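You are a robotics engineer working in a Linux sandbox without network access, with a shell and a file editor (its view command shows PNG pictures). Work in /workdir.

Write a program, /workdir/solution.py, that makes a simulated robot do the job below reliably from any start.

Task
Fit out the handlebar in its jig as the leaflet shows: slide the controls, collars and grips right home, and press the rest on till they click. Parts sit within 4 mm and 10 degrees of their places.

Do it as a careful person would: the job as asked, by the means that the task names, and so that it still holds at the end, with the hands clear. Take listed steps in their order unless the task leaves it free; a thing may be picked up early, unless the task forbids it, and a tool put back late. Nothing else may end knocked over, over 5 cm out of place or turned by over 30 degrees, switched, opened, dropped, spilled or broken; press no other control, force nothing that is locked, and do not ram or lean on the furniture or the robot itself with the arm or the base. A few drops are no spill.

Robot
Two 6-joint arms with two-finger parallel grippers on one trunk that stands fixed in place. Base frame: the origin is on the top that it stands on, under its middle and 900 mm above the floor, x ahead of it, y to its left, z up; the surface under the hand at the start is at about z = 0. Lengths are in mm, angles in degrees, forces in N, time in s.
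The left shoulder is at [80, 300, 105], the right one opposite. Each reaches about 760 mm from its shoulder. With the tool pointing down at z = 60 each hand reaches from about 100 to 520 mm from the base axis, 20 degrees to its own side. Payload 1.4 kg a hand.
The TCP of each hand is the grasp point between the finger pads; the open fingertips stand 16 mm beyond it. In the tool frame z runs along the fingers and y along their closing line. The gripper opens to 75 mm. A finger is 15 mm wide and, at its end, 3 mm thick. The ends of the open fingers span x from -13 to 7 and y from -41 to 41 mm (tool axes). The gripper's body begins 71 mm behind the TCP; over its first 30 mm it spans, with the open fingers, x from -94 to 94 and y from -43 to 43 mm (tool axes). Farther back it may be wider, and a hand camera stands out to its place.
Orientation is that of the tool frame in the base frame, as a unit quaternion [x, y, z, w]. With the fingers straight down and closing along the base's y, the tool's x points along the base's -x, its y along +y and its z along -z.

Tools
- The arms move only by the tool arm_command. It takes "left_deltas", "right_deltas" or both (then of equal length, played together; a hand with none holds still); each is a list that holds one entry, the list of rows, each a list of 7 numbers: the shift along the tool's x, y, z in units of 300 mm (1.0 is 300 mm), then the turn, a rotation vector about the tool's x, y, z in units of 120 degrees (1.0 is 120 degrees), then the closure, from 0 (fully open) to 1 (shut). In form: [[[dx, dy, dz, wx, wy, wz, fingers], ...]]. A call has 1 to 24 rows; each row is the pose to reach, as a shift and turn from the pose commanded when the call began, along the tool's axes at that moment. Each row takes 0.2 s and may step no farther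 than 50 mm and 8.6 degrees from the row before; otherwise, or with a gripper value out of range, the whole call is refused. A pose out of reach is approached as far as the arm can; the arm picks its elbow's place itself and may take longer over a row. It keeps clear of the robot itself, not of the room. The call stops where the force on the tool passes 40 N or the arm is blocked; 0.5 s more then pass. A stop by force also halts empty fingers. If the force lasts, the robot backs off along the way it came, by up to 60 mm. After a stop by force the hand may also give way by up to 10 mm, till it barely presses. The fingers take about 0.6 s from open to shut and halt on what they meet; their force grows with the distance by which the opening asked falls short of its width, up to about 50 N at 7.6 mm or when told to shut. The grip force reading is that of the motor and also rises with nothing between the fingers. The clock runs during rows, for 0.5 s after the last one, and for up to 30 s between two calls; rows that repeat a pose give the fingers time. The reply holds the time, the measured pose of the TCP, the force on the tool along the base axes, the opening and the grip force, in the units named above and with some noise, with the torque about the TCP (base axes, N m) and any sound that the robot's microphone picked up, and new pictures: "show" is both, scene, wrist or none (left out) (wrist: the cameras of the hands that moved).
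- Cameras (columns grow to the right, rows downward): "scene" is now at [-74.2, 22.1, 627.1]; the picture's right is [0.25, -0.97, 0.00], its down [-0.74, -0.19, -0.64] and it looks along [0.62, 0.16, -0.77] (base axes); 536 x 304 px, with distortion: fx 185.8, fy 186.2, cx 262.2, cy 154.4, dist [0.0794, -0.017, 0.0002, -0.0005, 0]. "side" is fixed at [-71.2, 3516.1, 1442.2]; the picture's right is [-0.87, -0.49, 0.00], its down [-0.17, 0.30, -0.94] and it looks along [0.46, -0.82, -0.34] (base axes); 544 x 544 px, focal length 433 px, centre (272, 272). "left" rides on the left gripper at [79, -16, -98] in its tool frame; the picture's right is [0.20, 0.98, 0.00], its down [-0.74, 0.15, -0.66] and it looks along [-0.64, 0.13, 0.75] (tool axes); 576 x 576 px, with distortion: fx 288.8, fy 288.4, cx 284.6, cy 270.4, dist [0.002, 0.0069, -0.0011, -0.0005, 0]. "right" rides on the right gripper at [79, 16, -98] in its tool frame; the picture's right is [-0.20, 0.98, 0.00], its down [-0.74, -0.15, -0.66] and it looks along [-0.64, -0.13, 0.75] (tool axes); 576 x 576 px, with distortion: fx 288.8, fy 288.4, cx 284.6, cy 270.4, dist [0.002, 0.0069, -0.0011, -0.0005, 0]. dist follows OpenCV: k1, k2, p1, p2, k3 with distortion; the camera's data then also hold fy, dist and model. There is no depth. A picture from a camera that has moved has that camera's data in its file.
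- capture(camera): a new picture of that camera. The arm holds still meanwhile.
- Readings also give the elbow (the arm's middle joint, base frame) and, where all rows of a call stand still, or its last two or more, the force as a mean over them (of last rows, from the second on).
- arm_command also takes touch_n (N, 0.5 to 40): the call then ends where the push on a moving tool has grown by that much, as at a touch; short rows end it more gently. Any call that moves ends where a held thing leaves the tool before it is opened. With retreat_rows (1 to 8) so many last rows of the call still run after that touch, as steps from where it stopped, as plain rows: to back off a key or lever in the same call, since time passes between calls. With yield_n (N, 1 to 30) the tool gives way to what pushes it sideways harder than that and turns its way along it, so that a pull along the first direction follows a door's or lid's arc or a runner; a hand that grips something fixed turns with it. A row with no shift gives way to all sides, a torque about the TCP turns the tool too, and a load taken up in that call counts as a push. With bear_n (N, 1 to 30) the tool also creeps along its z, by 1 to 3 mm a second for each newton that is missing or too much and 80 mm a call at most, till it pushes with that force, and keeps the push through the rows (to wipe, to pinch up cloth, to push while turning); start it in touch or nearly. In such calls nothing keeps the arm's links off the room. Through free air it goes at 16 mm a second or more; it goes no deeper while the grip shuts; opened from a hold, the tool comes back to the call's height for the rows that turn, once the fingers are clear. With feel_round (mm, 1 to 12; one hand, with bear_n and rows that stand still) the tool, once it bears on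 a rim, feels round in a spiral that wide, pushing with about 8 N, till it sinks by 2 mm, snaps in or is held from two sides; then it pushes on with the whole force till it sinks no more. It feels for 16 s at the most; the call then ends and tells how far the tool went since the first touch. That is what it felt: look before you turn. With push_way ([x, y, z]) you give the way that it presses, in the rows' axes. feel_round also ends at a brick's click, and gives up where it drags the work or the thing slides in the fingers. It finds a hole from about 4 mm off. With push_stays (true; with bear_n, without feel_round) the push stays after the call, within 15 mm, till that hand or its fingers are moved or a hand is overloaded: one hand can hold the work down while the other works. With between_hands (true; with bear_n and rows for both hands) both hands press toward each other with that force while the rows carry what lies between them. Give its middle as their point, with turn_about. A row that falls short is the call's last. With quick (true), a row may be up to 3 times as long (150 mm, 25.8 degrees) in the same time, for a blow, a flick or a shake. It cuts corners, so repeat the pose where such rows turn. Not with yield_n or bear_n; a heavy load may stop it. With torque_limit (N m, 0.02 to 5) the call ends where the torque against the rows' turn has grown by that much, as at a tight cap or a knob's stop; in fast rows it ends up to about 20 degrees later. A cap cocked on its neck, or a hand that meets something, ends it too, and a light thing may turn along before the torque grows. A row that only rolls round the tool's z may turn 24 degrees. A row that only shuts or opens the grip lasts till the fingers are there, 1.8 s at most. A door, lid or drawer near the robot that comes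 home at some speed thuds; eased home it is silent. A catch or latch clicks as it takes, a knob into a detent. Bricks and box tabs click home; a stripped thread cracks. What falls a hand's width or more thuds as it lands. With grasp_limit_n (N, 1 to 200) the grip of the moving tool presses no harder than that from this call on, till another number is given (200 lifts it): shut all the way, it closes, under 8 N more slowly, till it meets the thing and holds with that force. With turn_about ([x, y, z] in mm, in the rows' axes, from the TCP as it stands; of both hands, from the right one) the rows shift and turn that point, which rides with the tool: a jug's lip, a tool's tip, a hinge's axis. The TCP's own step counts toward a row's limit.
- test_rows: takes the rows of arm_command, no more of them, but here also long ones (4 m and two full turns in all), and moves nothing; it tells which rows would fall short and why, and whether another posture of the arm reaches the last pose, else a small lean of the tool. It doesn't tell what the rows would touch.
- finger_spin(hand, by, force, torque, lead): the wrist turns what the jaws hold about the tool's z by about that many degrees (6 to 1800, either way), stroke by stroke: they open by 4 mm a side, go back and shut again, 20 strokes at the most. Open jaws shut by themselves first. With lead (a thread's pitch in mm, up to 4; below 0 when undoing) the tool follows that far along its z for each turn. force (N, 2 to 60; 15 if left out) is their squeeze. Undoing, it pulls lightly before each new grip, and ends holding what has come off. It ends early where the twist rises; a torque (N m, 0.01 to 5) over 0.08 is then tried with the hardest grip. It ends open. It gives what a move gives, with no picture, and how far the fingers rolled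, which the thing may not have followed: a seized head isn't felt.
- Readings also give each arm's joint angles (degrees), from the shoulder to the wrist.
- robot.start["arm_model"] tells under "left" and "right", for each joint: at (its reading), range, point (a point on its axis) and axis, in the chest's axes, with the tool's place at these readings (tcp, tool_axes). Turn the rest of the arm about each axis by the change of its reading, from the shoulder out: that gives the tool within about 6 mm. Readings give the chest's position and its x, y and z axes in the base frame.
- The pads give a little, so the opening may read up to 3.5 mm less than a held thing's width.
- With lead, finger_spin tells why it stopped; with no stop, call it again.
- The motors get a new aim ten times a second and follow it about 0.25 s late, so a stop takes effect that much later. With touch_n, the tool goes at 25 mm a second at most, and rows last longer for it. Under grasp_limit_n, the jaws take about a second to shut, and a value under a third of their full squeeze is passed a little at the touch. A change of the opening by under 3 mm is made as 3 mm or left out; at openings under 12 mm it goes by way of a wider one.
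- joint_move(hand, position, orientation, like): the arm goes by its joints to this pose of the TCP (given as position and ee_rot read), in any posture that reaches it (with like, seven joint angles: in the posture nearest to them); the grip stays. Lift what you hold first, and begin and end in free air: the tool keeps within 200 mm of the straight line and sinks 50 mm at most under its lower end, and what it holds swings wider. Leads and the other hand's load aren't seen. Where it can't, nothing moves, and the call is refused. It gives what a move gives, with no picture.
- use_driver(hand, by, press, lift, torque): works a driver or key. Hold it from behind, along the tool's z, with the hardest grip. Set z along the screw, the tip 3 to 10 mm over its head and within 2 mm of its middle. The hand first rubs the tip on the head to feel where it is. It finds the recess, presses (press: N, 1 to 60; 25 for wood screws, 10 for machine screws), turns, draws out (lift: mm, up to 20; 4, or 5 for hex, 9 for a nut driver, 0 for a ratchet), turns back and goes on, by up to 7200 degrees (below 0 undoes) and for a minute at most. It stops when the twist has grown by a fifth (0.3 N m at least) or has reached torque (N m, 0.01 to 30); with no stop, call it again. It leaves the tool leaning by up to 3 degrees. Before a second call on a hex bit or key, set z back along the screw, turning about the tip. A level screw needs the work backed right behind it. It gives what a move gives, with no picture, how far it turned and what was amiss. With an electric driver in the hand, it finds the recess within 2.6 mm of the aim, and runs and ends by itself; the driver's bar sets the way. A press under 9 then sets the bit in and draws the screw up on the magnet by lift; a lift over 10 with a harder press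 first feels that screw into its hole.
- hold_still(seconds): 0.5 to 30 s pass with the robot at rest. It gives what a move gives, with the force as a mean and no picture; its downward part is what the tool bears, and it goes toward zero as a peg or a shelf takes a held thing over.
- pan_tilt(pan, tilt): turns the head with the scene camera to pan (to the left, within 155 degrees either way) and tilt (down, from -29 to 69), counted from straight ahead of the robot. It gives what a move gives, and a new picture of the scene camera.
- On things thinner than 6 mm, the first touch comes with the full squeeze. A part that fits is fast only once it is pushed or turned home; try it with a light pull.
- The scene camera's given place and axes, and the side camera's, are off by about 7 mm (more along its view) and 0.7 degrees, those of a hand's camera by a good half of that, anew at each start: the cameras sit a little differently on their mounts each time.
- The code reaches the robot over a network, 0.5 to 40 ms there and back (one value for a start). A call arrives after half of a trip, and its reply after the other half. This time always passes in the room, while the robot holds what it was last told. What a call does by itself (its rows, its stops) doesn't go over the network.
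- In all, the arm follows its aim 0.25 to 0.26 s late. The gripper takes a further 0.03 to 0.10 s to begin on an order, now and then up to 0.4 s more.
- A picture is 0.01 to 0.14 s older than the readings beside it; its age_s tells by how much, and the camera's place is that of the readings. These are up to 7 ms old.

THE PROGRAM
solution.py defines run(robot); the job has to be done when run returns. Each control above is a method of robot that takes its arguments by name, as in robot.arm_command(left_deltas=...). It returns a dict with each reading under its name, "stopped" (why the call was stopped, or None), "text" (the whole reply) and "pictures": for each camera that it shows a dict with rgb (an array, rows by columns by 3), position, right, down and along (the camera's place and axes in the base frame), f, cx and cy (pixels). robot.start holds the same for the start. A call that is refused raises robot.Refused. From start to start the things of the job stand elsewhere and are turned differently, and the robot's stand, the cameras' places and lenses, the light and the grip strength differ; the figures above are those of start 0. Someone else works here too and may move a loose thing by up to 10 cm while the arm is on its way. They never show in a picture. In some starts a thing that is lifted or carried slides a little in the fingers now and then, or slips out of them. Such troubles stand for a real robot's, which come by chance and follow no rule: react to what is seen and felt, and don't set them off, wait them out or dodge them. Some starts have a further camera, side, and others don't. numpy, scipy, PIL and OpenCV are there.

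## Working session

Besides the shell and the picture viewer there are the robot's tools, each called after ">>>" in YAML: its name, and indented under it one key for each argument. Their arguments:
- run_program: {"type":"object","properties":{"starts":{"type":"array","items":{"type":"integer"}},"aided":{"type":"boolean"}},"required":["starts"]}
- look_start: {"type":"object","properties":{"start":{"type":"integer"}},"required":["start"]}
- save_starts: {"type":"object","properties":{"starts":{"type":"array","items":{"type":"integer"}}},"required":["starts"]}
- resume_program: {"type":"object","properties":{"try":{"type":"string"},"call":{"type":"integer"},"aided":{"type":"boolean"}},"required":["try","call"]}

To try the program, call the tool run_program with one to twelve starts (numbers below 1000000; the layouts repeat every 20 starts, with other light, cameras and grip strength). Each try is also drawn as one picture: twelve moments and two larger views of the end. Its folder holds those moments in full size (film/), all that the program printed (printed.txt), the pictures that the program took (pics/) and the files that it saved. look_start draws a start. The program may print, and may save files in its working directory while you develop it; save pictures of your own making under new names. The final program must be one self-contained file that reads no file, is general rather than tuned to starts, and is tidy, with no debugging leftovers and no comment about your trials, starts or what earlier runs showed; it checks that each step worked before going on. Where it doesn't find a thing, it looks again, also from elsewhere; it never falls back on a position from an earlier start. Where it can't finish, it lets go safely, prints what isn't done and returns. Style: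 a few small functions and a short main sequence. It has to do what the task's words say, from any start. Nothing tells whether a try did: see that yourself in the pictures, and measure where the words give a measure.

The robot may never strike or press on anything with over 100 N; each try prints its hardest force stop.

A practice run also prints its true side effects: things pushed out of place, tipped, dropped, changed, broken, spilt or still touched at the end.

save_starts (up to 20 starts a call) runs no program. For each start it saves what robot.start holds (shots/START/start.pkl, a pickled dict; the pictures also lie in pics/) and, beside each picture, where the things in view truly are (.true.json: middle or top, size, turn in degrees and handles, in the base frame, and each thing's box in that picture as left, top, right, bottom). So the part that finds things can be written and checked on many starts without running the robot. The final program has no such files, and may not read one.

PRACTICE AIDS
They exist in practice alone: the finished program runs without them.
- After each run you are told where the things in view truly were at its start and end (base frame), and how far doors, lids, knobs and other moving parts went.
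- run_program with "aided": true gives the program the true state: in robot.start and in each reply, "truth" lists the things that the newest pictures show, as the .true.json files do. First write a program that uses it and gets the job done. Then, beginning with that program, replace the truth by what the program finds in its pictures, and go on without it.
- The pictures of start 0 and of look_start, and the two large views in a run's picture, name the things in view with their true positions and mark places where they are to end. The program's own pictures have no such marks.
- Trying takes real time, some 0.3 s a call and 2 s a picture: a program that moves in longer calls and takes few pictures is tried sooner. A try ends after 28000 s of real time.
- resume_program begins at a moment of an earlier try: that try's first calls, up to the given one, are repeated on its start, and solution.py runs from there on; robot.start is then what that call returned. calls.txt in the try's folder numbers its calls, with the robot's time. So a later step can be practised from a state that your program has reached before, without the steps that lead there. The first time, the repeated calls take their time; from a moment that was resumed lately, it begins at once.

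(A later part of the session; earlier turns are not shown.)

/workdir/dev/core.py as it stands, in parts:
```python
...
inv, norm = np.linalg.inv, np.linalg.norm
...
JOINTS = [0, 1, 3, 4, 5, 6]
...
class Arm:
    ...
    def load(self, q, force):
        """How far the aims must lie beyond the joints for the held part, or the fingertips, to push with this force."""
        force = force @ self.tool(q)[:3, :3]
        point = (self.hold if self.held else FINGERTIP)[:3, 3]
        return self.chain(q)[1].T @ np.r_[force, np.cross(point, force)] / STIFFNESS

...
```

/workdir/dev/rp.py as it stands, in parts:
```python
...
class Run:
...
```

View /workdir/dev/o.png

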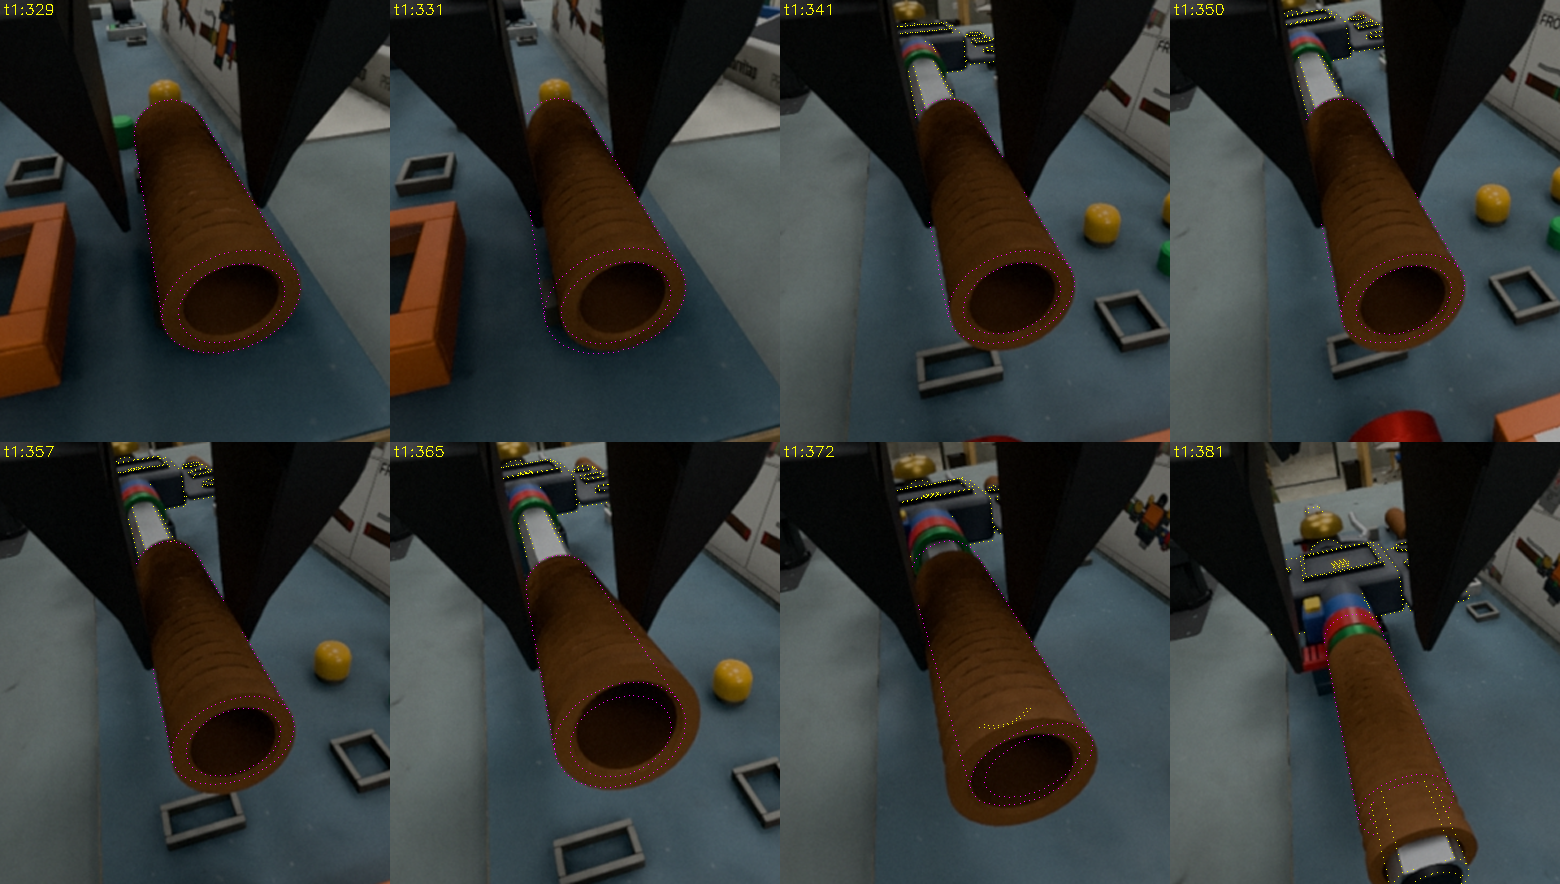

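```bash
cd /workdir
cat > dev/t14.py <<'EOF'
import sys; sys.argv=['x']; exec(open('/workdir/dev/rp.py').read().split("if __name__")[0]); np.set_printoptions(precision=2)
R=Run('010_start1'); r=R.rec[484][2]; print({k:v for k,v in r.items() if k not in('pictures','truth','text','aims') and not k.startswith(('right','left_j'))})
for t in R.rec[-2][2].get('truth',[])+R.rec[-8][2].get('truth',[]): print(t['name'],t['centre'],t['yaw'],t['tilt'],end='; ')
print()
for run in ('010_start1','010_start2','010_start3'):
  R=Run(run)
  for side in ('left','right'):
    D=[];prev=None
    for i,(n,k,r) in enumerate(R.rec[:-1]):
        q=np.array(r[side+'_joint angles'])[JOINTS]
        if r.get('pictures') and side in r['pictures']:
            aim=np.degrees(R.rec[i+1][2]['aims'][side][0])
            if prev is not None and norm(r[side+'_force'])<4.5 and abs(aim-q).max()<1.7: D.append(np.r_[q-prev,aim-q,q])
            prev=q
    D=np.array(D); print(run,side,len(D))
    for j in range(6):
        p=D[D[:,j]>0.25]; m=D[D[:,j]<-0.25]
        print('   j',j,'+ %.2f±%.2f  - %.2f±%.2f  half %.2f'%(np.median(p[:,6+j]),1.48*np.median(abs(p[:,6+j]-np.median(p[:,6+j]))),np.median(m[:,6+j]),1.48*np.median(abs(m[:,6+j]-np.median(m[:,6+j]))),(np.median(p[:,6+j])-np.median(m[:,6+j]))/2),end='')
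        if j==2: print()
    print()
    if run=='010_start1':
        for lo,hi in((-40,-10),(-10,10),(10,60)):
            S=D[(D[:,13]>lo)&(D[:,13]<hi)]; print('     j1 in',lo,hi,[ (np.round(np.median(S[S[:,j]>.25][:,6+j]),2),np.round(np.median(S[S[:,j]<-.25][:,6+j]),2)) for j in (1,2,3)])
EOF
python dev/t14.py 2>&1 | sed 's/np.float64//g'
```

```text
{'stopped': None, 'time': 898.5, 'left_position': [250.8, 275.1, 108.0], 'left_ee_rot': [0.707, 0.699, -0.061, 0.086], 'left_force': [-1.8, 13.7, -1.0], 'left_mean force': [-0.67, 13.59, -1.45], 'left_moment': [0.05, -0.1, -0.07], 'left_opening': 30.8, 'left_gripper_force': 52.8, 'left_elbow': [-9.0, 313.0, 352.9], "left joints allow a turn about the tool's z of": [30.0, -220.0], 'chest position': [0.2, -0.2, 104.9], 'chest axes': [[1.0, 0.0, 0.0], [0.0, 1.0, 0.0], [0.0, 0.0, 1.0]], 'head pan, tilt': [17.9, 52.4], 'heard': 'snap'}
brass bell [246.0, 136.0, 98.0] -90.0 0; hand brake lever [266.0, 201.0, 87.0] -90.0 10; light switch [246.0, 6.0, 90.0] -90.0 0; thumb throttle [240.0, -12.0, 89.0] -90.0 0; grip collar [249.0, 168.0, 93.0] 1.0 90; ribbed grip [249.0, 222.0, 93.0] 179.0 90; grip collar [250.0, -27.0, 93.0] 0.0 90; ribbed grip [251.0, -82.0, 93.0] 0.0 90; bar end cap [248.0, 280.0, 94.0] 179.0 90; bar end cap [251.0, -139.0, 94.0] -179.0 90; speed display [378.0, 159.0, 19.0] -90.0 0; display cover [308.0, -275.0, 21.0] -90.0 0; power key [360.0, -173.0, 20.0] -90.0 0; front lamp [378.0, 268.0, 32.0] -90.0 0; turn signal [336.0, -141.0, 24.0] -90.0 0; turn signal [388.0, -141.0, 24.0] -90.0 0; brass bell [246.0, 135.0, 98.0] -90.0 0; hand brake lever [267.0, 201.0, 87.0] -90.0 10; light switch [246.0, 5.0, 90.0] -90.0 0; thumb throttle [240.0, -13.0, 88.0] -90.0 0; grip collar [249.0, 167.0, 94.0] -2.0 90; ribbed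 grip [249.0, 222.0, 94.0] -156.0 90; grip collar [250.0, -27.0, 93.0] 3.0 90; ribbed grip [251.0, -82.0, 93.0] 3.0 90; bar end cap [249.0, 280.0, 95.0] -150.0 90; bar end cap [251.0, -139.0, 93.0] 171.0 90; speed display [378.0, 159.0, 19.0] -90.0 0; display cover [308.0, -275.0, 21.0] -90.0 0; power key [360.0, -173.0, 20.0] -90.0 0; front lamp [378.0, 268.0, 32.0] -90.0 0; turn signal [336.0, -141.0, 24.0] -90.0 0; turn signal [388.0, -141.0, 24.0] -90.0 0; 
010_start1 left 78
   j 0 + 0.43±0.21  - -0.27±0.31  half 0.35   j 1 + 0.53±0.31  - -0.61±0.74  half 0.57   j 2 + 0.76±0.20  - -0.96±0.28  half 0.86
   j 3 + 0.58±0.23  - -0.67±0.25  half 0.62   j 4 + 0.70±0.31  - -0.99±0.29  half 0.84   j 5 + 0.72±0.27  - -0.77±0.34  half 0.75
     j1 in -40 -10 [((0.39), (-0.59)), ((0.69), (-1.0)), ((0.58), (-0.65))]
     j1 in -10 10 [((0.82), (-0.69)), ((0.81), (-0.85)), ((0.58), (-0.83))]
     j1 in 10 60 [((0.99), (-1.58)), ((0.73), (-0.93)), ((0.67), (-0.65))]
010_start1 right 73
   j 0 + 0.26±0.12  - -0.15±0.24  half 0.20   j 1 + 0.57±0.31  - -0.76±0.37  half 0.66   j 2 + 0.66±0.28  - -1.17±0.37  half 0.92
   j 3 + 0.75±0.23  - -0.55±0.30  half 0.65   j 4 + 0.67±0.27  - -0.97±0.29  half 0.82   j 5 + 0.56±0.28  - -0.59±0.27  half 0.58
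     j1 in -40 -10 [((0.45), (-0.69)), ((0.58), (-1.2)), ((0.77), (-0.62))]
     j1 in -10 10 [((0.84), (-1.0)), ((0.72), (-1.26)), ((0.8), (-0.72))]
     j1 in 10 60 [((0.91), (-1.57)), ((0.57), (-1.0)), ((0.7), (-0.36))]
010_start2 left 24
   j 0 + 0.25±0.14  - -0.33±0.32  half 0.29   j 1 + 0.92±0.44  - -0.83±0.67  half 0.88   j 2 + 0.81±0.06  - -1.14±0.28  half 0.97
   j 3 + 0.82±0.17  - -0.82±0.08  half 0.82   j 4 + 0.73±0.19  - -0.92±0.22  half 0.82   j 5 + 0.60±0.18  - -0.85±0.27  half 0.73
010_start2 right 74
   j 0 + 0.36±0.19  - -0.26±0.17  half 0.31   j 1 + 0.80±0.34  - -0.19±1.38  half 0.49   j 2 + 0.75±0.19  - -0.81±0.33  half 0.78
   j 3 + 0.62±0.41  - -0.78±0.18  half 0.70   j 4 + 0.81±0.15  - -0.84±0.28  half 0.82   j 5 + 0.73±0.26  - -0.74±0.17  half 0.74
010_start3 left 54
   j 0 + 0.16±0.18  - -0.23±0.23  half 0.19   j 1 + 0.84±0.29  - -0.11±1.17  half 0.48   j 2 + 0.74±0.33  - -0.95±0.43  half 0.85
   j 3 + 0.70±0.25  - -0.71±0.34  half 0.71   j 4 + 0.75±0.30  - -0.92±0.46  half 0.83   j 5 + 0.49±0.21  - -0.63±0.08  half 0.56
010_start3 right 47
   j 0 + 0.42±0.10  - -0.33±0.22  half 0.37   j 1 + 0.70±0.35  - 0.45±1.25  half 0.12   j 2 + 0.75±0.23  - -0.90±0.45  half 0.82
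   j 3 + 0.53±0.47  - -0.88±0.32  half 0.71   j 4 + 0.52±0.24  - -0.71±0.06  half 0.61   j 5 + 0.58±0.08  - -0.47±0.32  half 0.53
```

```bash
cd /workdir; python dev/rp.py dev/o.png 0.66 4 010_start1:2 :4 :6 :8 :10 :12 :14 :16 :18 :20 :22 :24; grep brake runs/010_start1/log.txt | sed 's/  */ /g; s/tcp \[[^]]*\]//' | cut -c1-150 | tail -9; python - <<'EOF'
import pickle
rec=pickle.load(open('/workdir/runs/010_start1/rec.pkl','rb'))['rec']; last=None
for i,(n,k,r) in enumerate(rec):
    for t in r.get('truth') or []:
        if 'brake' in t['name'] and i>205 and (t['centre'],t['tilt'])!=last: last=(t['centre'],t['tilt']); print(i+1,r['time'],t['centre'],t['yaw'],t['tilt'],t.get('size'),end=' | ')
print(t)
EOF
```

```text
[207] brake lever jq 0.65 q 0.69 rel [ 0.6 123.4 1. -1.5 0.7 0.4]  f [ 1. 0.5 -1.1] op 58.9 true-est [ 3. -1.8 -3.8] yaw -91.0 tilt 3
[209] brake lever jq 0.69 q 0.76 rel [ 0.3 74.5 0.9 0.1 3.2 0.4]  f [2.9 1.4 0.6] op 58.9 true-est [ 4.2 -4.1 -2.6] yaw -91.0 tilt 3
[211] brake lever jq 0.80 q 0.74 rel [ 0.3 24.7 1.1 -1.1 0.5 0.2]  f [2.6 2.5 2.5] op 58.9 true-est [ 4.2 -4.2 -2.9] yaw -92.0 tilt 3
[214] brake lever jq 0.84 q 0.64 rel [-0.2 1.6 0.8 -2.7 0.6 -2. ]  f [-0.2 3.9 1.5] op 58.5 true-est [ 3.1 0. -0.6] yaw -91.0 tilt 1
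[217] brake lever jq 0.83 q 0.68 rel [-0.4 1.8 1. -2.2 -0.1 -0.9]  f [ 0.9 5.2 -1. ] op 58.5 true-est [0.6 0.3 0.2] yaw -89.0 tilt 1
[220] brake lever jq 0.81 q 0.68 rel [-0.4 1. 1.2 -2.3 0.3 -1. ]  f [-1. 4.5 0.2] op 58.5 true-est [-0.4 1.1 2. ] yaw -88.0 tilt 3
[223] brake lever jq 0.82 q 0.69 rel [-0.4 1. 1.4 -2.8 0.2 -0.8]  f [0.3 7.4 0. ] op 58.5 true-est [0.6 1.2 2.8] yaw -88.0 tilt 3
[227] brake lever jq 0.78 q 0.68 rel [-0.1 3.1 2.2 -5.2 10. -1.8]  f [ 1. -0.2 0.2] op 68.4 true-est [-1.6 -0. -3.7] yaw -88.0 tilt 8
[229] brake lever jq 0.76 q 0.67 rel [-0.2 3.6 3.6 -2.9 10.5 -0.2]  f [-1.1 -0.7 -2.5] op 68.4 true-est [-1.2 -1.6 -5.1] yaw -88.0 tilt 8
207 381.2 [270.0, 322.0, 86.0] -91.0 3 [113.0, 69.0, 42.0] | 208 384.5 [271.0, 271.0, 87.0] -91.0 3 [113.0, 69.0, 42.0] | 210 388.5 [271.0, 221.0, 87.0] -92.0 3 [113.0, 69.0, 42.0] | 212 393.3 [270.0, 201.0, 89.0] -91.0 1 [113.0, 69.0, 42.0] | 215 400.8 [267.0, 202.0, 90.0] -89.0 2 [113.0, 69.0, 42.0] | 217 403.4 [267.0, 202.0, 90.0] -89.0 1 [113.0, 69.0, 42.0] | 218 407.3 [266.0, 202.0, 92.0] -88.0 3 [113.0, 69.0, 42.0] | 221 414.0 [267.0, 202.0, 93.0] -88.0 3 [113.0, 69.0, 42.0] | 224 421.0 [266.0, 202.0, 91.0] -88.0 3 [113.0, 69.0, 42.0] | 226 424.2 [265.0, 202.0, 87.0] -88.0 8 [113.0, 69.0, 42.0] | 253 467.8 [265.0, 202.0, 86.0] -88.0 8 [113.0, 69.0, 42.0] | 254 470.1 [266.0, 202.0, 86.0] -88.0 8 [113.0, 69.0, 42.0] | 256 473.3 [266.0, 202.0, 86.0] -89.0 9 [113.0, 69.0, 42.0] | 258 477.3 [267.0, 202.0, 85.0] -89.0 9 [113.0, 69.0, 42.0] | 261 485.1 [267.0, 202.0, 85.0] -90.0 10 [113.0, 69.0, 42.0] | 263 489.8 [268.0, 202.0, 85.0] -90.0 10 [113.0, 69.0, 42.0] | 269 502.9 [267.0, 202.0, 85.0] -90.0 10 [113.0, 69.0, 42.0] | 270 504.7 [268.0, 202.0, 85.0] -90.0 10 [113.0, 69.0, 42.0] | 272 509.5 [267.0, 202.0, 85.0] -90.0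 10 [113.0, 69.0, 42.0] | 275 516.0 [268.0, 202.0, 85.0] -90.0 10 [113.0, 69.0, 42.0] | 276 517.9 [267.0, 202.0, 85.0] -90.0 10 [113.0, 69.0, 42.0] | 278 522.7 [268.0, 202.0, 86.0] -90.0 10 [113.0, 69.0, 42.0] | 280 527.0 [268.0, 202.0, 87.0] -90.0 10 [113.0, 69.0, 42.0] | 291 546.8 [266.0, 202.0, 87.0] -89.0 10 [113.0, 69.0, 42.0] | 306 573.4 [267.0, 202.0, 87.0] -90.0 10 [113.0, 69.0, 42.0] | 308 578.2 [267.0, 201.0, 87.0] -90.0 9 [113.0, 69.0, 42.0] | 312 586.6 [268.0, 201.0, 87.0] -90.0 9 [113.0, 69.0, 42.0] | 331 622.6 [268.0, 201.0, 87.0] -90.0 10 [113.0, 69.0, 42.0] | 343 643.6 [268.0, 201.0, 86.0] -90.0 10 [113.0, 69.0, 42.0] | 345 646.8 [268.0, 201.0, 87.0] -90.0 10 [113.0, 69.0, 42.0] | 356 664.7 [268.0, 201.0, 86.0] -90.0 10 [113.0, 69.0, 42.0] | 358 667.7 [268.0, 201.0, 87.0] -90.0 10 [113.0, 69.0, 42.0] | 361 674.7 [268.0, 201.0, 86.0] -90.0 10 [113.0, 69.0, 42.0] | 363 679.5 [268.0, 202.0, 85.0] -90.0 10 [113.0, 69.0, 42.0] | 378 714.6 [268.0, 201.0, 87.0] -90.0 10 [113.0, 69.0, 42.0] | 410 766.7 [269.0, 201.0, 87.0] -91.0 10 [113.0, 69.0, 42.0] | 415 778.9 [267.0, 201.0, 89.0] -90.0 10 [113.0, 69.0, 42.0] | 416 781.3 [267.0, 201.0, 88.0] -90.0 10 [113.0, 69.0, 42.0] | 418 786.1 [268.0, 201.0, 87.0] -90.0 10 [113.0, 69.0, 42.0] | 421 794.2 [267.0, 201.0, 87.0] -90.0 10 [113.0, 69.0, 42.0] | 445 838.3 [268.0, 201.0, 87.0] -90.0 10 [113.0, 69.0, 42.0] | 447 841.4 [268.0, 201.0, 86.0] -90.0 10 [113.0, 69.0, 42.0] | 448 845.0 [267.0, 202.0, 85.0] -90.0 10 [113.0, 69.0, 42.0] | 475 884.0 [267.0, 202.0, 86.0] -90.0 10 [113.0, 69.0, 42.0] | 478 889.5 [267.0, 201.0, 86.0] -90.0 10 [113.0, 69.0, 42.0] | 481 893.5 [266.0, 201.0, 86.0] -90.0 10 [113.0, 69.0, 42.0] | 482 894.4 [266.0, 202.0, 86.0] -89.0 10 [113.0, 69.0, 42.0] | 485 898.5 [267.0, 201.0, 87.0] -90.0 10 [113.0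, 69.0, 42.0] | 496 913.8 [268.0, 201.0, 87.0] -90.0 10 [113.0, 69.0, 42.0] | 497 914.7 [267.0, 201.0, 87.0] -90.0 10 [113.0, 69.0, 42.0] | 501 919.6 [266.0, 201.0, 87.0] -90.0 10 [113.0, 69.0, 42.0] | 506 929.5 [267.0, 201.0, 87.0] -90.0 10 [113.0, 69.0, 42.0] | 508 934.3 [266.0, 201.0, 87.0] -90.0 10 [113.0, 69.0, 42.0] | {'name': 'turn signal', 'centre': [388.0, -141.0, 24.0], 'size': [20.0, 20.0, 23.0], 'yaw': -90.0, 'tilt': 0, 'foot_top_z': [12.0, 35.0]}
```

View /workdir/dev/o.png

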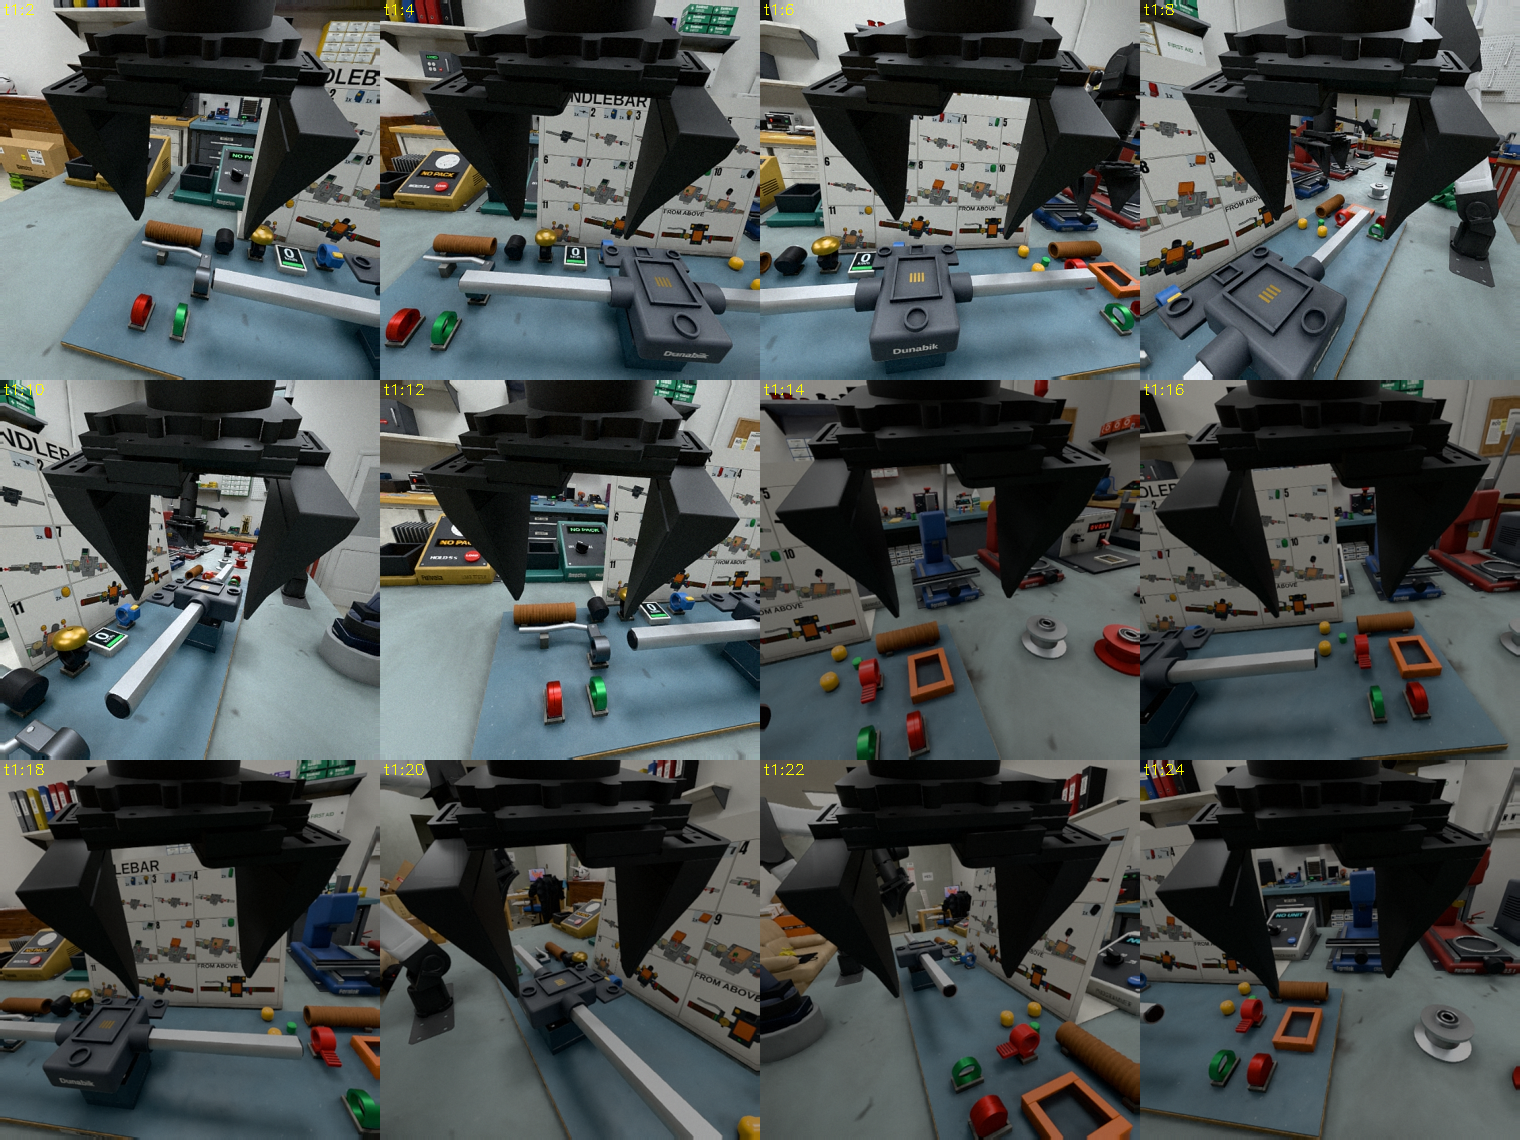

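```bash
cd /workdir && ls && cat mk.sh && wc -l src/* dev/*.py
```

```text
__pycache__
dev
mk.sh
pics
runs
shots
solution.py
src
start0
#!/bin/bash
cd /workdir; cat src/[a-f]_*.py > dev/core.py
if [ -n "$1" ]; then cat dev/core.py dev/hooks.py dev/$1.py > solution.py; else cat src/*.py > solution.py; fi
python -m py_compile solution.py
   163 src/a_geometry.py
    91 src/b_things.py
    87 src/c_picture.py
   181 src/d_arm.py
   167 src/f_job.py
    46 dev/ba.py
   689 dev/core.py
    29 dev/crop.py
    15 dev/dry.py
    19 dev/e1.py
    31 dev/e2.py
    53 dev/e3.py
    11 dev/ex1.py
    30 dev/ex2.py
    28 dev/ex3.py
    15 dev/ex4.py
    49 dev/fing.py
    70 dev/hooks.py
    18 dev/jl.py
    71 dev/lib0.py
    16 dev/model0.py
    52 dev/model1.py
    11 dev/montage.py
    36 dev/rp.py
    27 dev/sim.py
    10 dev/t1.py
    22 dev/t10.py
    20 dev/t11.py
     9 dev/t12.py
     8 dev/t13.py
    23 dev/t14.py
    31 dev/t2.py
     9 dev/t3.py
    22 dev/t4.py
    10 dev/t5.py
    28 dev/t6.py
    26 dev/t7.py
    16 dev/t8.py
    12 dev/t9.py
    61 dev/tools.py
    16 dev/view.py
   105 dev/vis.py
  2433 total
```

```bash
cd /workdir && cat src/a_geometry.py src/b_things.py
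```

```text
"""Fits out the handlebar in the leaflet's order.

The world frame is the jig's: origin in the middle of the bar, y along it to the left, z up. Poses are
4 x 4 matrices, lengths are in mm. Things are found by colour in the hand cameras' pictures and then
measured by fitting their outlines; the jig serves as the target that corrects the arms' readings.
"""
import cv2
import numpy as np
from scipy.spatial import cKDTree
from scipy.spatial.transform import Rotation

inv, norm = np.linalg.inv, np.linalg.norm
UP = np.array([0.0, 0.0, 1.0])
RANDOM = np.random.default_rng(0)


# ---------------------------------------------------------------- poses

def pose(p=(0, 0, 0), R=np.eye(3)):
    T = np.eye(4)
    T[:3, :3], T[:3, 3] = R, p
    return T


def twist(v):
    """The pose of a shift and a rotation vector."""
    return pose(v[:3], cv2.Rodrigues(np.array(v[3:], float))[0])


def between(A, B):
    """Shift and rotation vector that lead from pose A to pose B, in A's axes."""
    T = inv(A) @ B
    return np.r_[T[:3, 3], Rotation.from_matrix(T[:3, :3]).as_rotvec()]


def turn(axis, degrees):
    return twist(np.r_[0, 0, 0, np.eye(3)["xyz".index(axis)] * np.radians(degrees)])


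def carry(T, points):
    return np.asarray(points) @ T[:3, :3].T + T[:3, 3]


def unit(v):
    return v / (norm(v, axis=-1, keepdims=True) + 1e-12)


def doubt(mm, degrees):
    """Covariance of a pose from the spreads of its shift and its turn."""
    return np.diag(np.r_[np.ones(3) * mm, np.ones(3) * np.radians(degrees)] ** 2)


def pointing(yaw, lean, roll=0):
    """Fingers down with the camera toward the robot, then leant to the camera's side and turned."""
    return turn("z", yaw) @ turn("x", roll) @ turn("y", 180 - lean)


# ---------------------------------------------------------------- shapes

def loft(outlines, at=(0, 0, 0), axis="z"):
    """A solid through stacked outlines: its quads, its edges and the two quads that meet at each edge."""
    P = np.roll(np.array(outlines, float), "zxy".index(axis), axis=2) + at
    Q = np.roll(P, -1, axis=1)
    quads = np.stack([P[:-1], Q[:-1], Q[1:], P[1:]], 2)
    n = np.arange(quads[..., 0, 0].size).reshape(quads.shape[:2])
    edges = np.r_[np.stack([P[1:-1], Q[1:-1]], 2), np.stack([P[:-1], P[1:]], 2)]
    sides = np.r_[np.stack([n[:-1], n[1:]], 2), np.stack([np.roll(n, 1, 1), n], 2)]
    return quads.reshape(-1, 4, 3), edges.reshape(-1, 2, 3), sides.reshape(-1, 2)


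def lathe(profile, at=(0, 0, 0), axis="z", start=0.0, n=28):
    """A round solid from (radius, height) pairs; a start angle leaves a flat on it."""
    a = np.linspace(start, 2 * np.pi - start, n, endpoint=start > 0)
    return loft([np.c_[r * np.cos(a), r * np.sin(a), np.full(n, h)] for r, h in profile], at, axis)


def oblong(profile, at=(0, 0, 0)):
    """A solid from (half length, half width, height) triples."""
    return loft([[(a, b, h), (-a, b, h), (-a, -b, h), (a, -b, h)] for a, b, h in profile], at)


def box(x0, x1, half, z0, z1, y=0):
    a = (x1 - x0) / 2
    return oblong([(0, 0, z0), (a, half, z0), (a, half, z1), (0, 0, z1)], (x0 + a, y, 0))


def rounded_box(x0, x1, half, z0, z1, r):
    bend = np.radians([0, 30, 60, 90])
    a = np.concatenate([bend + k * np.pi / 2 for k in range(4)])
    corners = np.repeat([(1, 1), (-1, 1), (-1, -1), (1, -1)], 4, axis=0) * ((x1 - x0) / 2 - r, half - r)
    levels = [(0, 0, z0)] + [(1, r * np.sin(b), z0 + r - r * np.cos(b)) for b in bend]
    levels += [(1, r * np.cos(b), z1 - r + r * np.sin(b)) for b in bend] + [(0, 0, z1)]
    return loft([np.c_[k * corners + s * np.c_[np.cos(a), np.sin(a)], np.full(16, h)] for k, s, h in levels],
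                ((x0 + x1) / 2, 0, 0))


def tube(outer, inner, half):
    return lathe([(inner, -half), (outer, -half), (outer, half), (inner, half), (inner, -half), (outer, -half)], axis="y")


def dome(r, z0, z1, top):
    return [(0, z0), (r, z0)] + [(r * np.cos(a), z1 + (top - z1) * np.sin(a)) for a in np.linspace(0, np.pi / 2, 7)]


def rod(path, r):
    """A round rod along level points (x, y, z) that run in y."""
    a = np.arange(12) * np.pi / 6
    stations = [(path[0], 0)] + [(p, r) for p in path] + [(path[-1], 0)]
    return loft([np.c_[z + s * np.cos(a), x + s * np.sin(a), np.full(12, y)] for (x, y, z), s in stations], axis="y")


def grid(quad, pitch):
    a, b, c, d = quad
    s, t = (np.linspace(0, 1, 2 + int(max(norm(u), norm(v)) / pitch)) for u, v in ((b - a, c - d), (d - a, c - b)))
    s, t = s[:, None, None], t[:, None]
    return ((a + s * (b - a)) * (1 - t) + (d + s * (c - d)) * t).reshape(-1, 3)


class Shape:
    """Solids that form one rigid thing. The first solid is the one with the thing's telling colour."""

    def __init__(self, *solids):
        starts = np.cumsum([0] + [len(solid[0]) for solid in solids])
        self.quads = np.concatenate([solid[0] for solid in solids])
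        self.edges = np.concatenate([solid[1] for solid in solids])
        self.sides = np.concatenate([solid[2] + start for solid, start in zip(solids, starts)])
        self.coloured = np.arange(starts[-1]) < starts[1]
        self.normals = unit(np.cross(self.quads[:, 2] - self.quads[:, 0], self.quads[:, 3] - self.quads[:, 1]))
        self.real = (norm(self.normals[self.sides], axis=2) > 0.5).all(1)
        self.real &= norm(self.edges[:, 0] - self.edges[:, 1], axis=1) > 1e-6
        self.sharp = self.normals[self.sides].prod(1).sum(1) < 0.8
        skin = np.concatenate([grid(quad, 3.0) for quad in self.quads])
        self.skin = skin[np.unique(np.round(skin / 2.5), axis=0, return_index=True)[1]]

    def facing(self, eye):
        return ((eye - self.quads[:, 0]) * self.normals).sum(1) > 1e-6

    def outline(self, eye, step):
        """Points on the rims and sharp edges that face the eye, step radians apart, with their directions."""
        front = self.facing(eye)[self.sides]
        shown = self.real & ((front[:, 0] != front[:, 1]) | (self.sharp & front.all(1)))
        a, b = self.edges[shown, 0], self.edges[shown, 1]
        length = np.cumsum(np.r_[0, norm(unit(a - eye) - unit(b - eye), axis=1)])
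        t = np.interp(np.arange(step / 2, length[-1], step), length, np.arange(len(length)))
        a, b, t = a[t.astype(int)], b[t.astype(int)], t[:, None] % 1
        near = t * norm(a - eye, axis=1, keepdims=True) / norm(b - eye, axis=1, keepdims=True)
        return a + near / (1 - t + near) * (b - a), unit(b - a)


def hidden(points, blockers):
    """Which points lie behind one of the blockers (shape, pose), all in the camera's axes."""
    out, rays = np.zeros(len(points), bool), unit(points)
    for shape, T in blockers:
        front = shape.facing(inv(T)[:3, 3])
        quads, normals = carry(T, shape.quads[front]), shape.normals[front] @ T[:3, :3].T
        middle = unit(quads.sum((0, 1)))
        cone = (unit(quads) @ middle).min(initial=1)
        near = np.flatnonzero(~out & ((rays @ middle >= cone) | (cone < 0.1)))
        behind = points[near] @ normals.T < (normals * quads[:, 0]).sum(1) - 0.15
        for k in range(4):
            behind &= points[near] @ np.cross(quads[:, k], quads[:, (k + 1) % 4]).T <= 0
        out[near] = behind.any(1)
    return out


# ---------------------------------------------------------------- the hand, the jig and the parts

def finger(side):
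    sections = [(-69, 0, 0, 3, 0), (-69, -94, 6.3, 3, 27), (-58, -90, 6.3, 3, 26), (-45, -60.3, 6.3, 3.1, 19),
                (-10.3, -28.6, 6.3, 0.8, 6.7), (16, -5.4, 6.7, -0.1, 2.6), (16, 0, 0, 1, 0)]
    return Shape(loft([[(x1, side * (gap + thick), z), (x0, side * (gap + thick), z), (x0, side * gap, z),
                        (x1, side * gap, z)][::side] for z, x0, x1, gap, thick in sections]))


FINGERS = {side: finger(side) for side in (1, -1)}
PALM = Shape(box(-94, 8, 50, -101, -62), lathe([(0, -210), (38, -210), (38, -101), (0, -101)], (-44, 0, 0)))
CAMERA = Shape(box(-13, 13, 13, -24, 2))
FINGERTIP = pose((0.6, 0, 16))

MAT = -82.0          # height of the mat under the bar
AHEAD = 178.0        # foot of the leaflet, which leans back by 1 in 5
BAR_END = 210.0

JIG = Shape(
    rounded_box(-51.5, 42, 34, -19.3, 12, 2),
    rounded_box(42, 82, 54, -9.5, -4.5, 1.5),
    lathe([(0, -208), (11, -208), (11, 208), (0, 208)], axis="y", start=np.arccos(8.5 / 11)),
    lathe([(0, -BAR_END), (8.1, -BAR_END), (9.3, -208)], axis="y"),
    lathe([(9.3, 208), (8.1, BAR_END), (0, BAR_END)], axis="y"),
    lathe([(0, -56), (15, -56), (15, -34)], axis="y"),
    lathe([(15, 34), (15, 56), (0, 56)], axis="y"),
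    oblong([(28.1, 23.1, 12), (28.1, 23.1, 16.3), (25.9, 20.9, 16.3), (25.9, 20.9, 12)], (6, 0, 0)),
    oblong([(10.2, 10.2, -4.5), (10.2, 10.2, 0.3), (7.8, 7.8, 0.3), (7.8, 7.8, -4.5)], (67, 0, 0)),
    lathe([(9.7, 12), (9.7, 16.3), (7.8, 16.3), (7.8, 12)], (-40, 0, 0)),
    *[lathe([(9.7, -4.5), (9.7, -0.6), (7.7, -0.6), (7.7, -4.5)], (66.8, y, 0)) for y in (42, -42)],
    *[box(-0.3, 12.3, 1.1, 11, 12.2, y) for y in (-6, -2, 2, 6)])

RING, FOOT = tube(15.7, 12.5, 9), box(-7, 7, 7, -26, -14.5)
SWITCH = Shape(RING, FOOT, box(-24.1, -12.9, 8.4, -3.2, 13.6), box(-24, -13.9, 6.1, 13.6, 18.6))
BELL = Shape(lathe(dome(18.6, 18.4, 23.9, 34.5)), RING, FOOT, box(-26.8, -10, 3.9, 11.8, 14.6))
THROTTLE = Shape(RING, FOOT, box(-35.7, -14.5, 7.9, -8.8, -3.8))
BRAKE = Shape(RING, FOOT, box(14.5, 41.9, 7, -5.9, 4.6),
              rod([(36.3, 2.6, 1.6), (45.2, 31.4, 1.6), (40.1, 69.2, 1.6), (42.1, 104, 1.6)], 4.1))
COLLAR = Shape(tube(15.7, 12.3, 5))
GRIP = Shape(tube(16.3, 12.6, 50))
CAP = Shape(lathe([(0, 0), (12.5, 0), (12.5, -7), (15.7, -7), (15.7, 5.1), (13.8, 7), (0, 7)], axis="y"))
DISPLAY = Shape(box(-19.7, -13.5, 15.3, 13, 13.8), box(-24.8, 24.8, 19.9, 0, 13.7), box(-21.7, 21.7, 16.8, 13, 13.75))
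COVER = Shape(oblong([(29, 24, 14.5), (29, 24, 0), (31.9, 26.9, 0), (31.9, 26.9, 16.5), (23, 18.1, 16.5),
                      (23, 18.1, 14.5), (29, 24, 14.5), (29, 24, 0)]))
KEY = Shape(lathe([(0, 0), (6.9, 0), (6.9, 13.4), (5.5, 14.8), (0, 14.8)]))
LAMP = Shape(lathe([(0, -16.8), (11.8, -16.8), (15.8, -12.8), (15.8, 14.1), (11.8, 15.2), (0, 15.2)], axis="x"),
             box(-7, 7, 7, -23, -14))
SIGNAL = Shape(lathe(dome(9.7, 5.5, 16.9, 23.1)), lathe([(0, 0), (7, 0), (7, 5.5)]))


class Part:
    """A part with its place, the way it goes on, and the holds (tool poses in its frame, widths) it allows."""

    def __init__(self, name, shape, home, side, rest, holds):
        self.name, self.shape, self.home, self.side, self.rest, self.holds = name, shape, home, side, rest, holds
        self.on_bar = norm(home[[0, 2], 3]) < 1
        self.way = np.array([0, -np.sign(home[1, 3]), 0]) if self.on_bar else -UP
        self.entry = BAR_END - abs(home[1, 3]) - shape.skin[:, 1].min() if self.on_bar else 4.5
        self.squeeze = 9 if shape is GRIP else 200
        self.pose, self.fitted = None, False


def holds(tip, width, yaws, leans, roll=0):
    return [(pose(tip) @ pointing(yaw, lean, roll) @ inv(FINGERTIP), width) for lean in leans for yaw in yaws]


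def leaflet():
    """The parts in the leaflet's order."""
    def pair(name, shape, y, rest, hold):
        return [Part(f"{side} {name}", shape, turn("z", yaw) @ pose((0, y, 0)), side, rest, hold)
                for side, yaw in (("right", 180), ("left", 0))]
    leans, round_about = (20, 10, 30, 0), range(0, 360, 30)
    return [
        Part("light switch", SWITCH, pose((0, -65, 0)), "right", 26, holds((-4.2, 0, -6), 39.8, [90], [20, 25, 30], 2)),
        Part("bell", BELL, pose((0, 65, 0)), "left", 26, holds((0, 0, 19), 37.2, [-90], [15])),
        Part("throttle", THROTTLE, pose((0, -83, 0)), "right", 26, holds((-10, 0, -12), 51.4, [90], [38])),
        Part("brake lever", BRAKE, pose((0, 83, 0)), "left", 26, holds((13.1, -1, -4), 57.6, [-90], [38, 34])),
        *pair("collar", COLLAR, 97, 16, holds((0, 2, -3.5), 31.4, [-90], [30, 20, 10])),
        *pair("grip", GRIP, 152, 16.3, holds((0, 0, -7), 32.6, [-90], [20])),
        *pair("end cap", CAP, BAR_END, 16, holds((0, 1, -3.5), 31.4, [-90], [30, 20, 10])),
        Part("display", DISPLAY, pose((6, 0, 12)), "left", 0,
             holds((0, 0, 8), 49.6, [-90, 90], leans) + holds((0, 0, 8), 39.8, [0, 180], leans)),
        Part("cover", COVER, pose((6, 0, 12)), "right", 0,
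             holds((0, 0, 7), 53.8, [0, 180], leans) + holds((0, 0, 7), 63.8, [-90, 90], leans)),
        Part("key", KEY, pose((-40, 0, 12)), "right", 0, holds((0, 0, 8.5), 13.8, round_about, leans)),
        Part("lamp", LAMP, pose((67, 0, 18.5)), "left", 23,
             holds((-0.8, 0, -5), 32, [-90, 90], leans) + holds((0, 0, -6), 31.6, [0, 180], leans)),
        *[Part(f"{side} signal", SIGNAL, pose((66.8, y, -4.5)), "right", 0, holds((0, 0, 9.5), 19.4, round_about, leans))
          for side, y in (("right", -42), ("left", 42))]]
```

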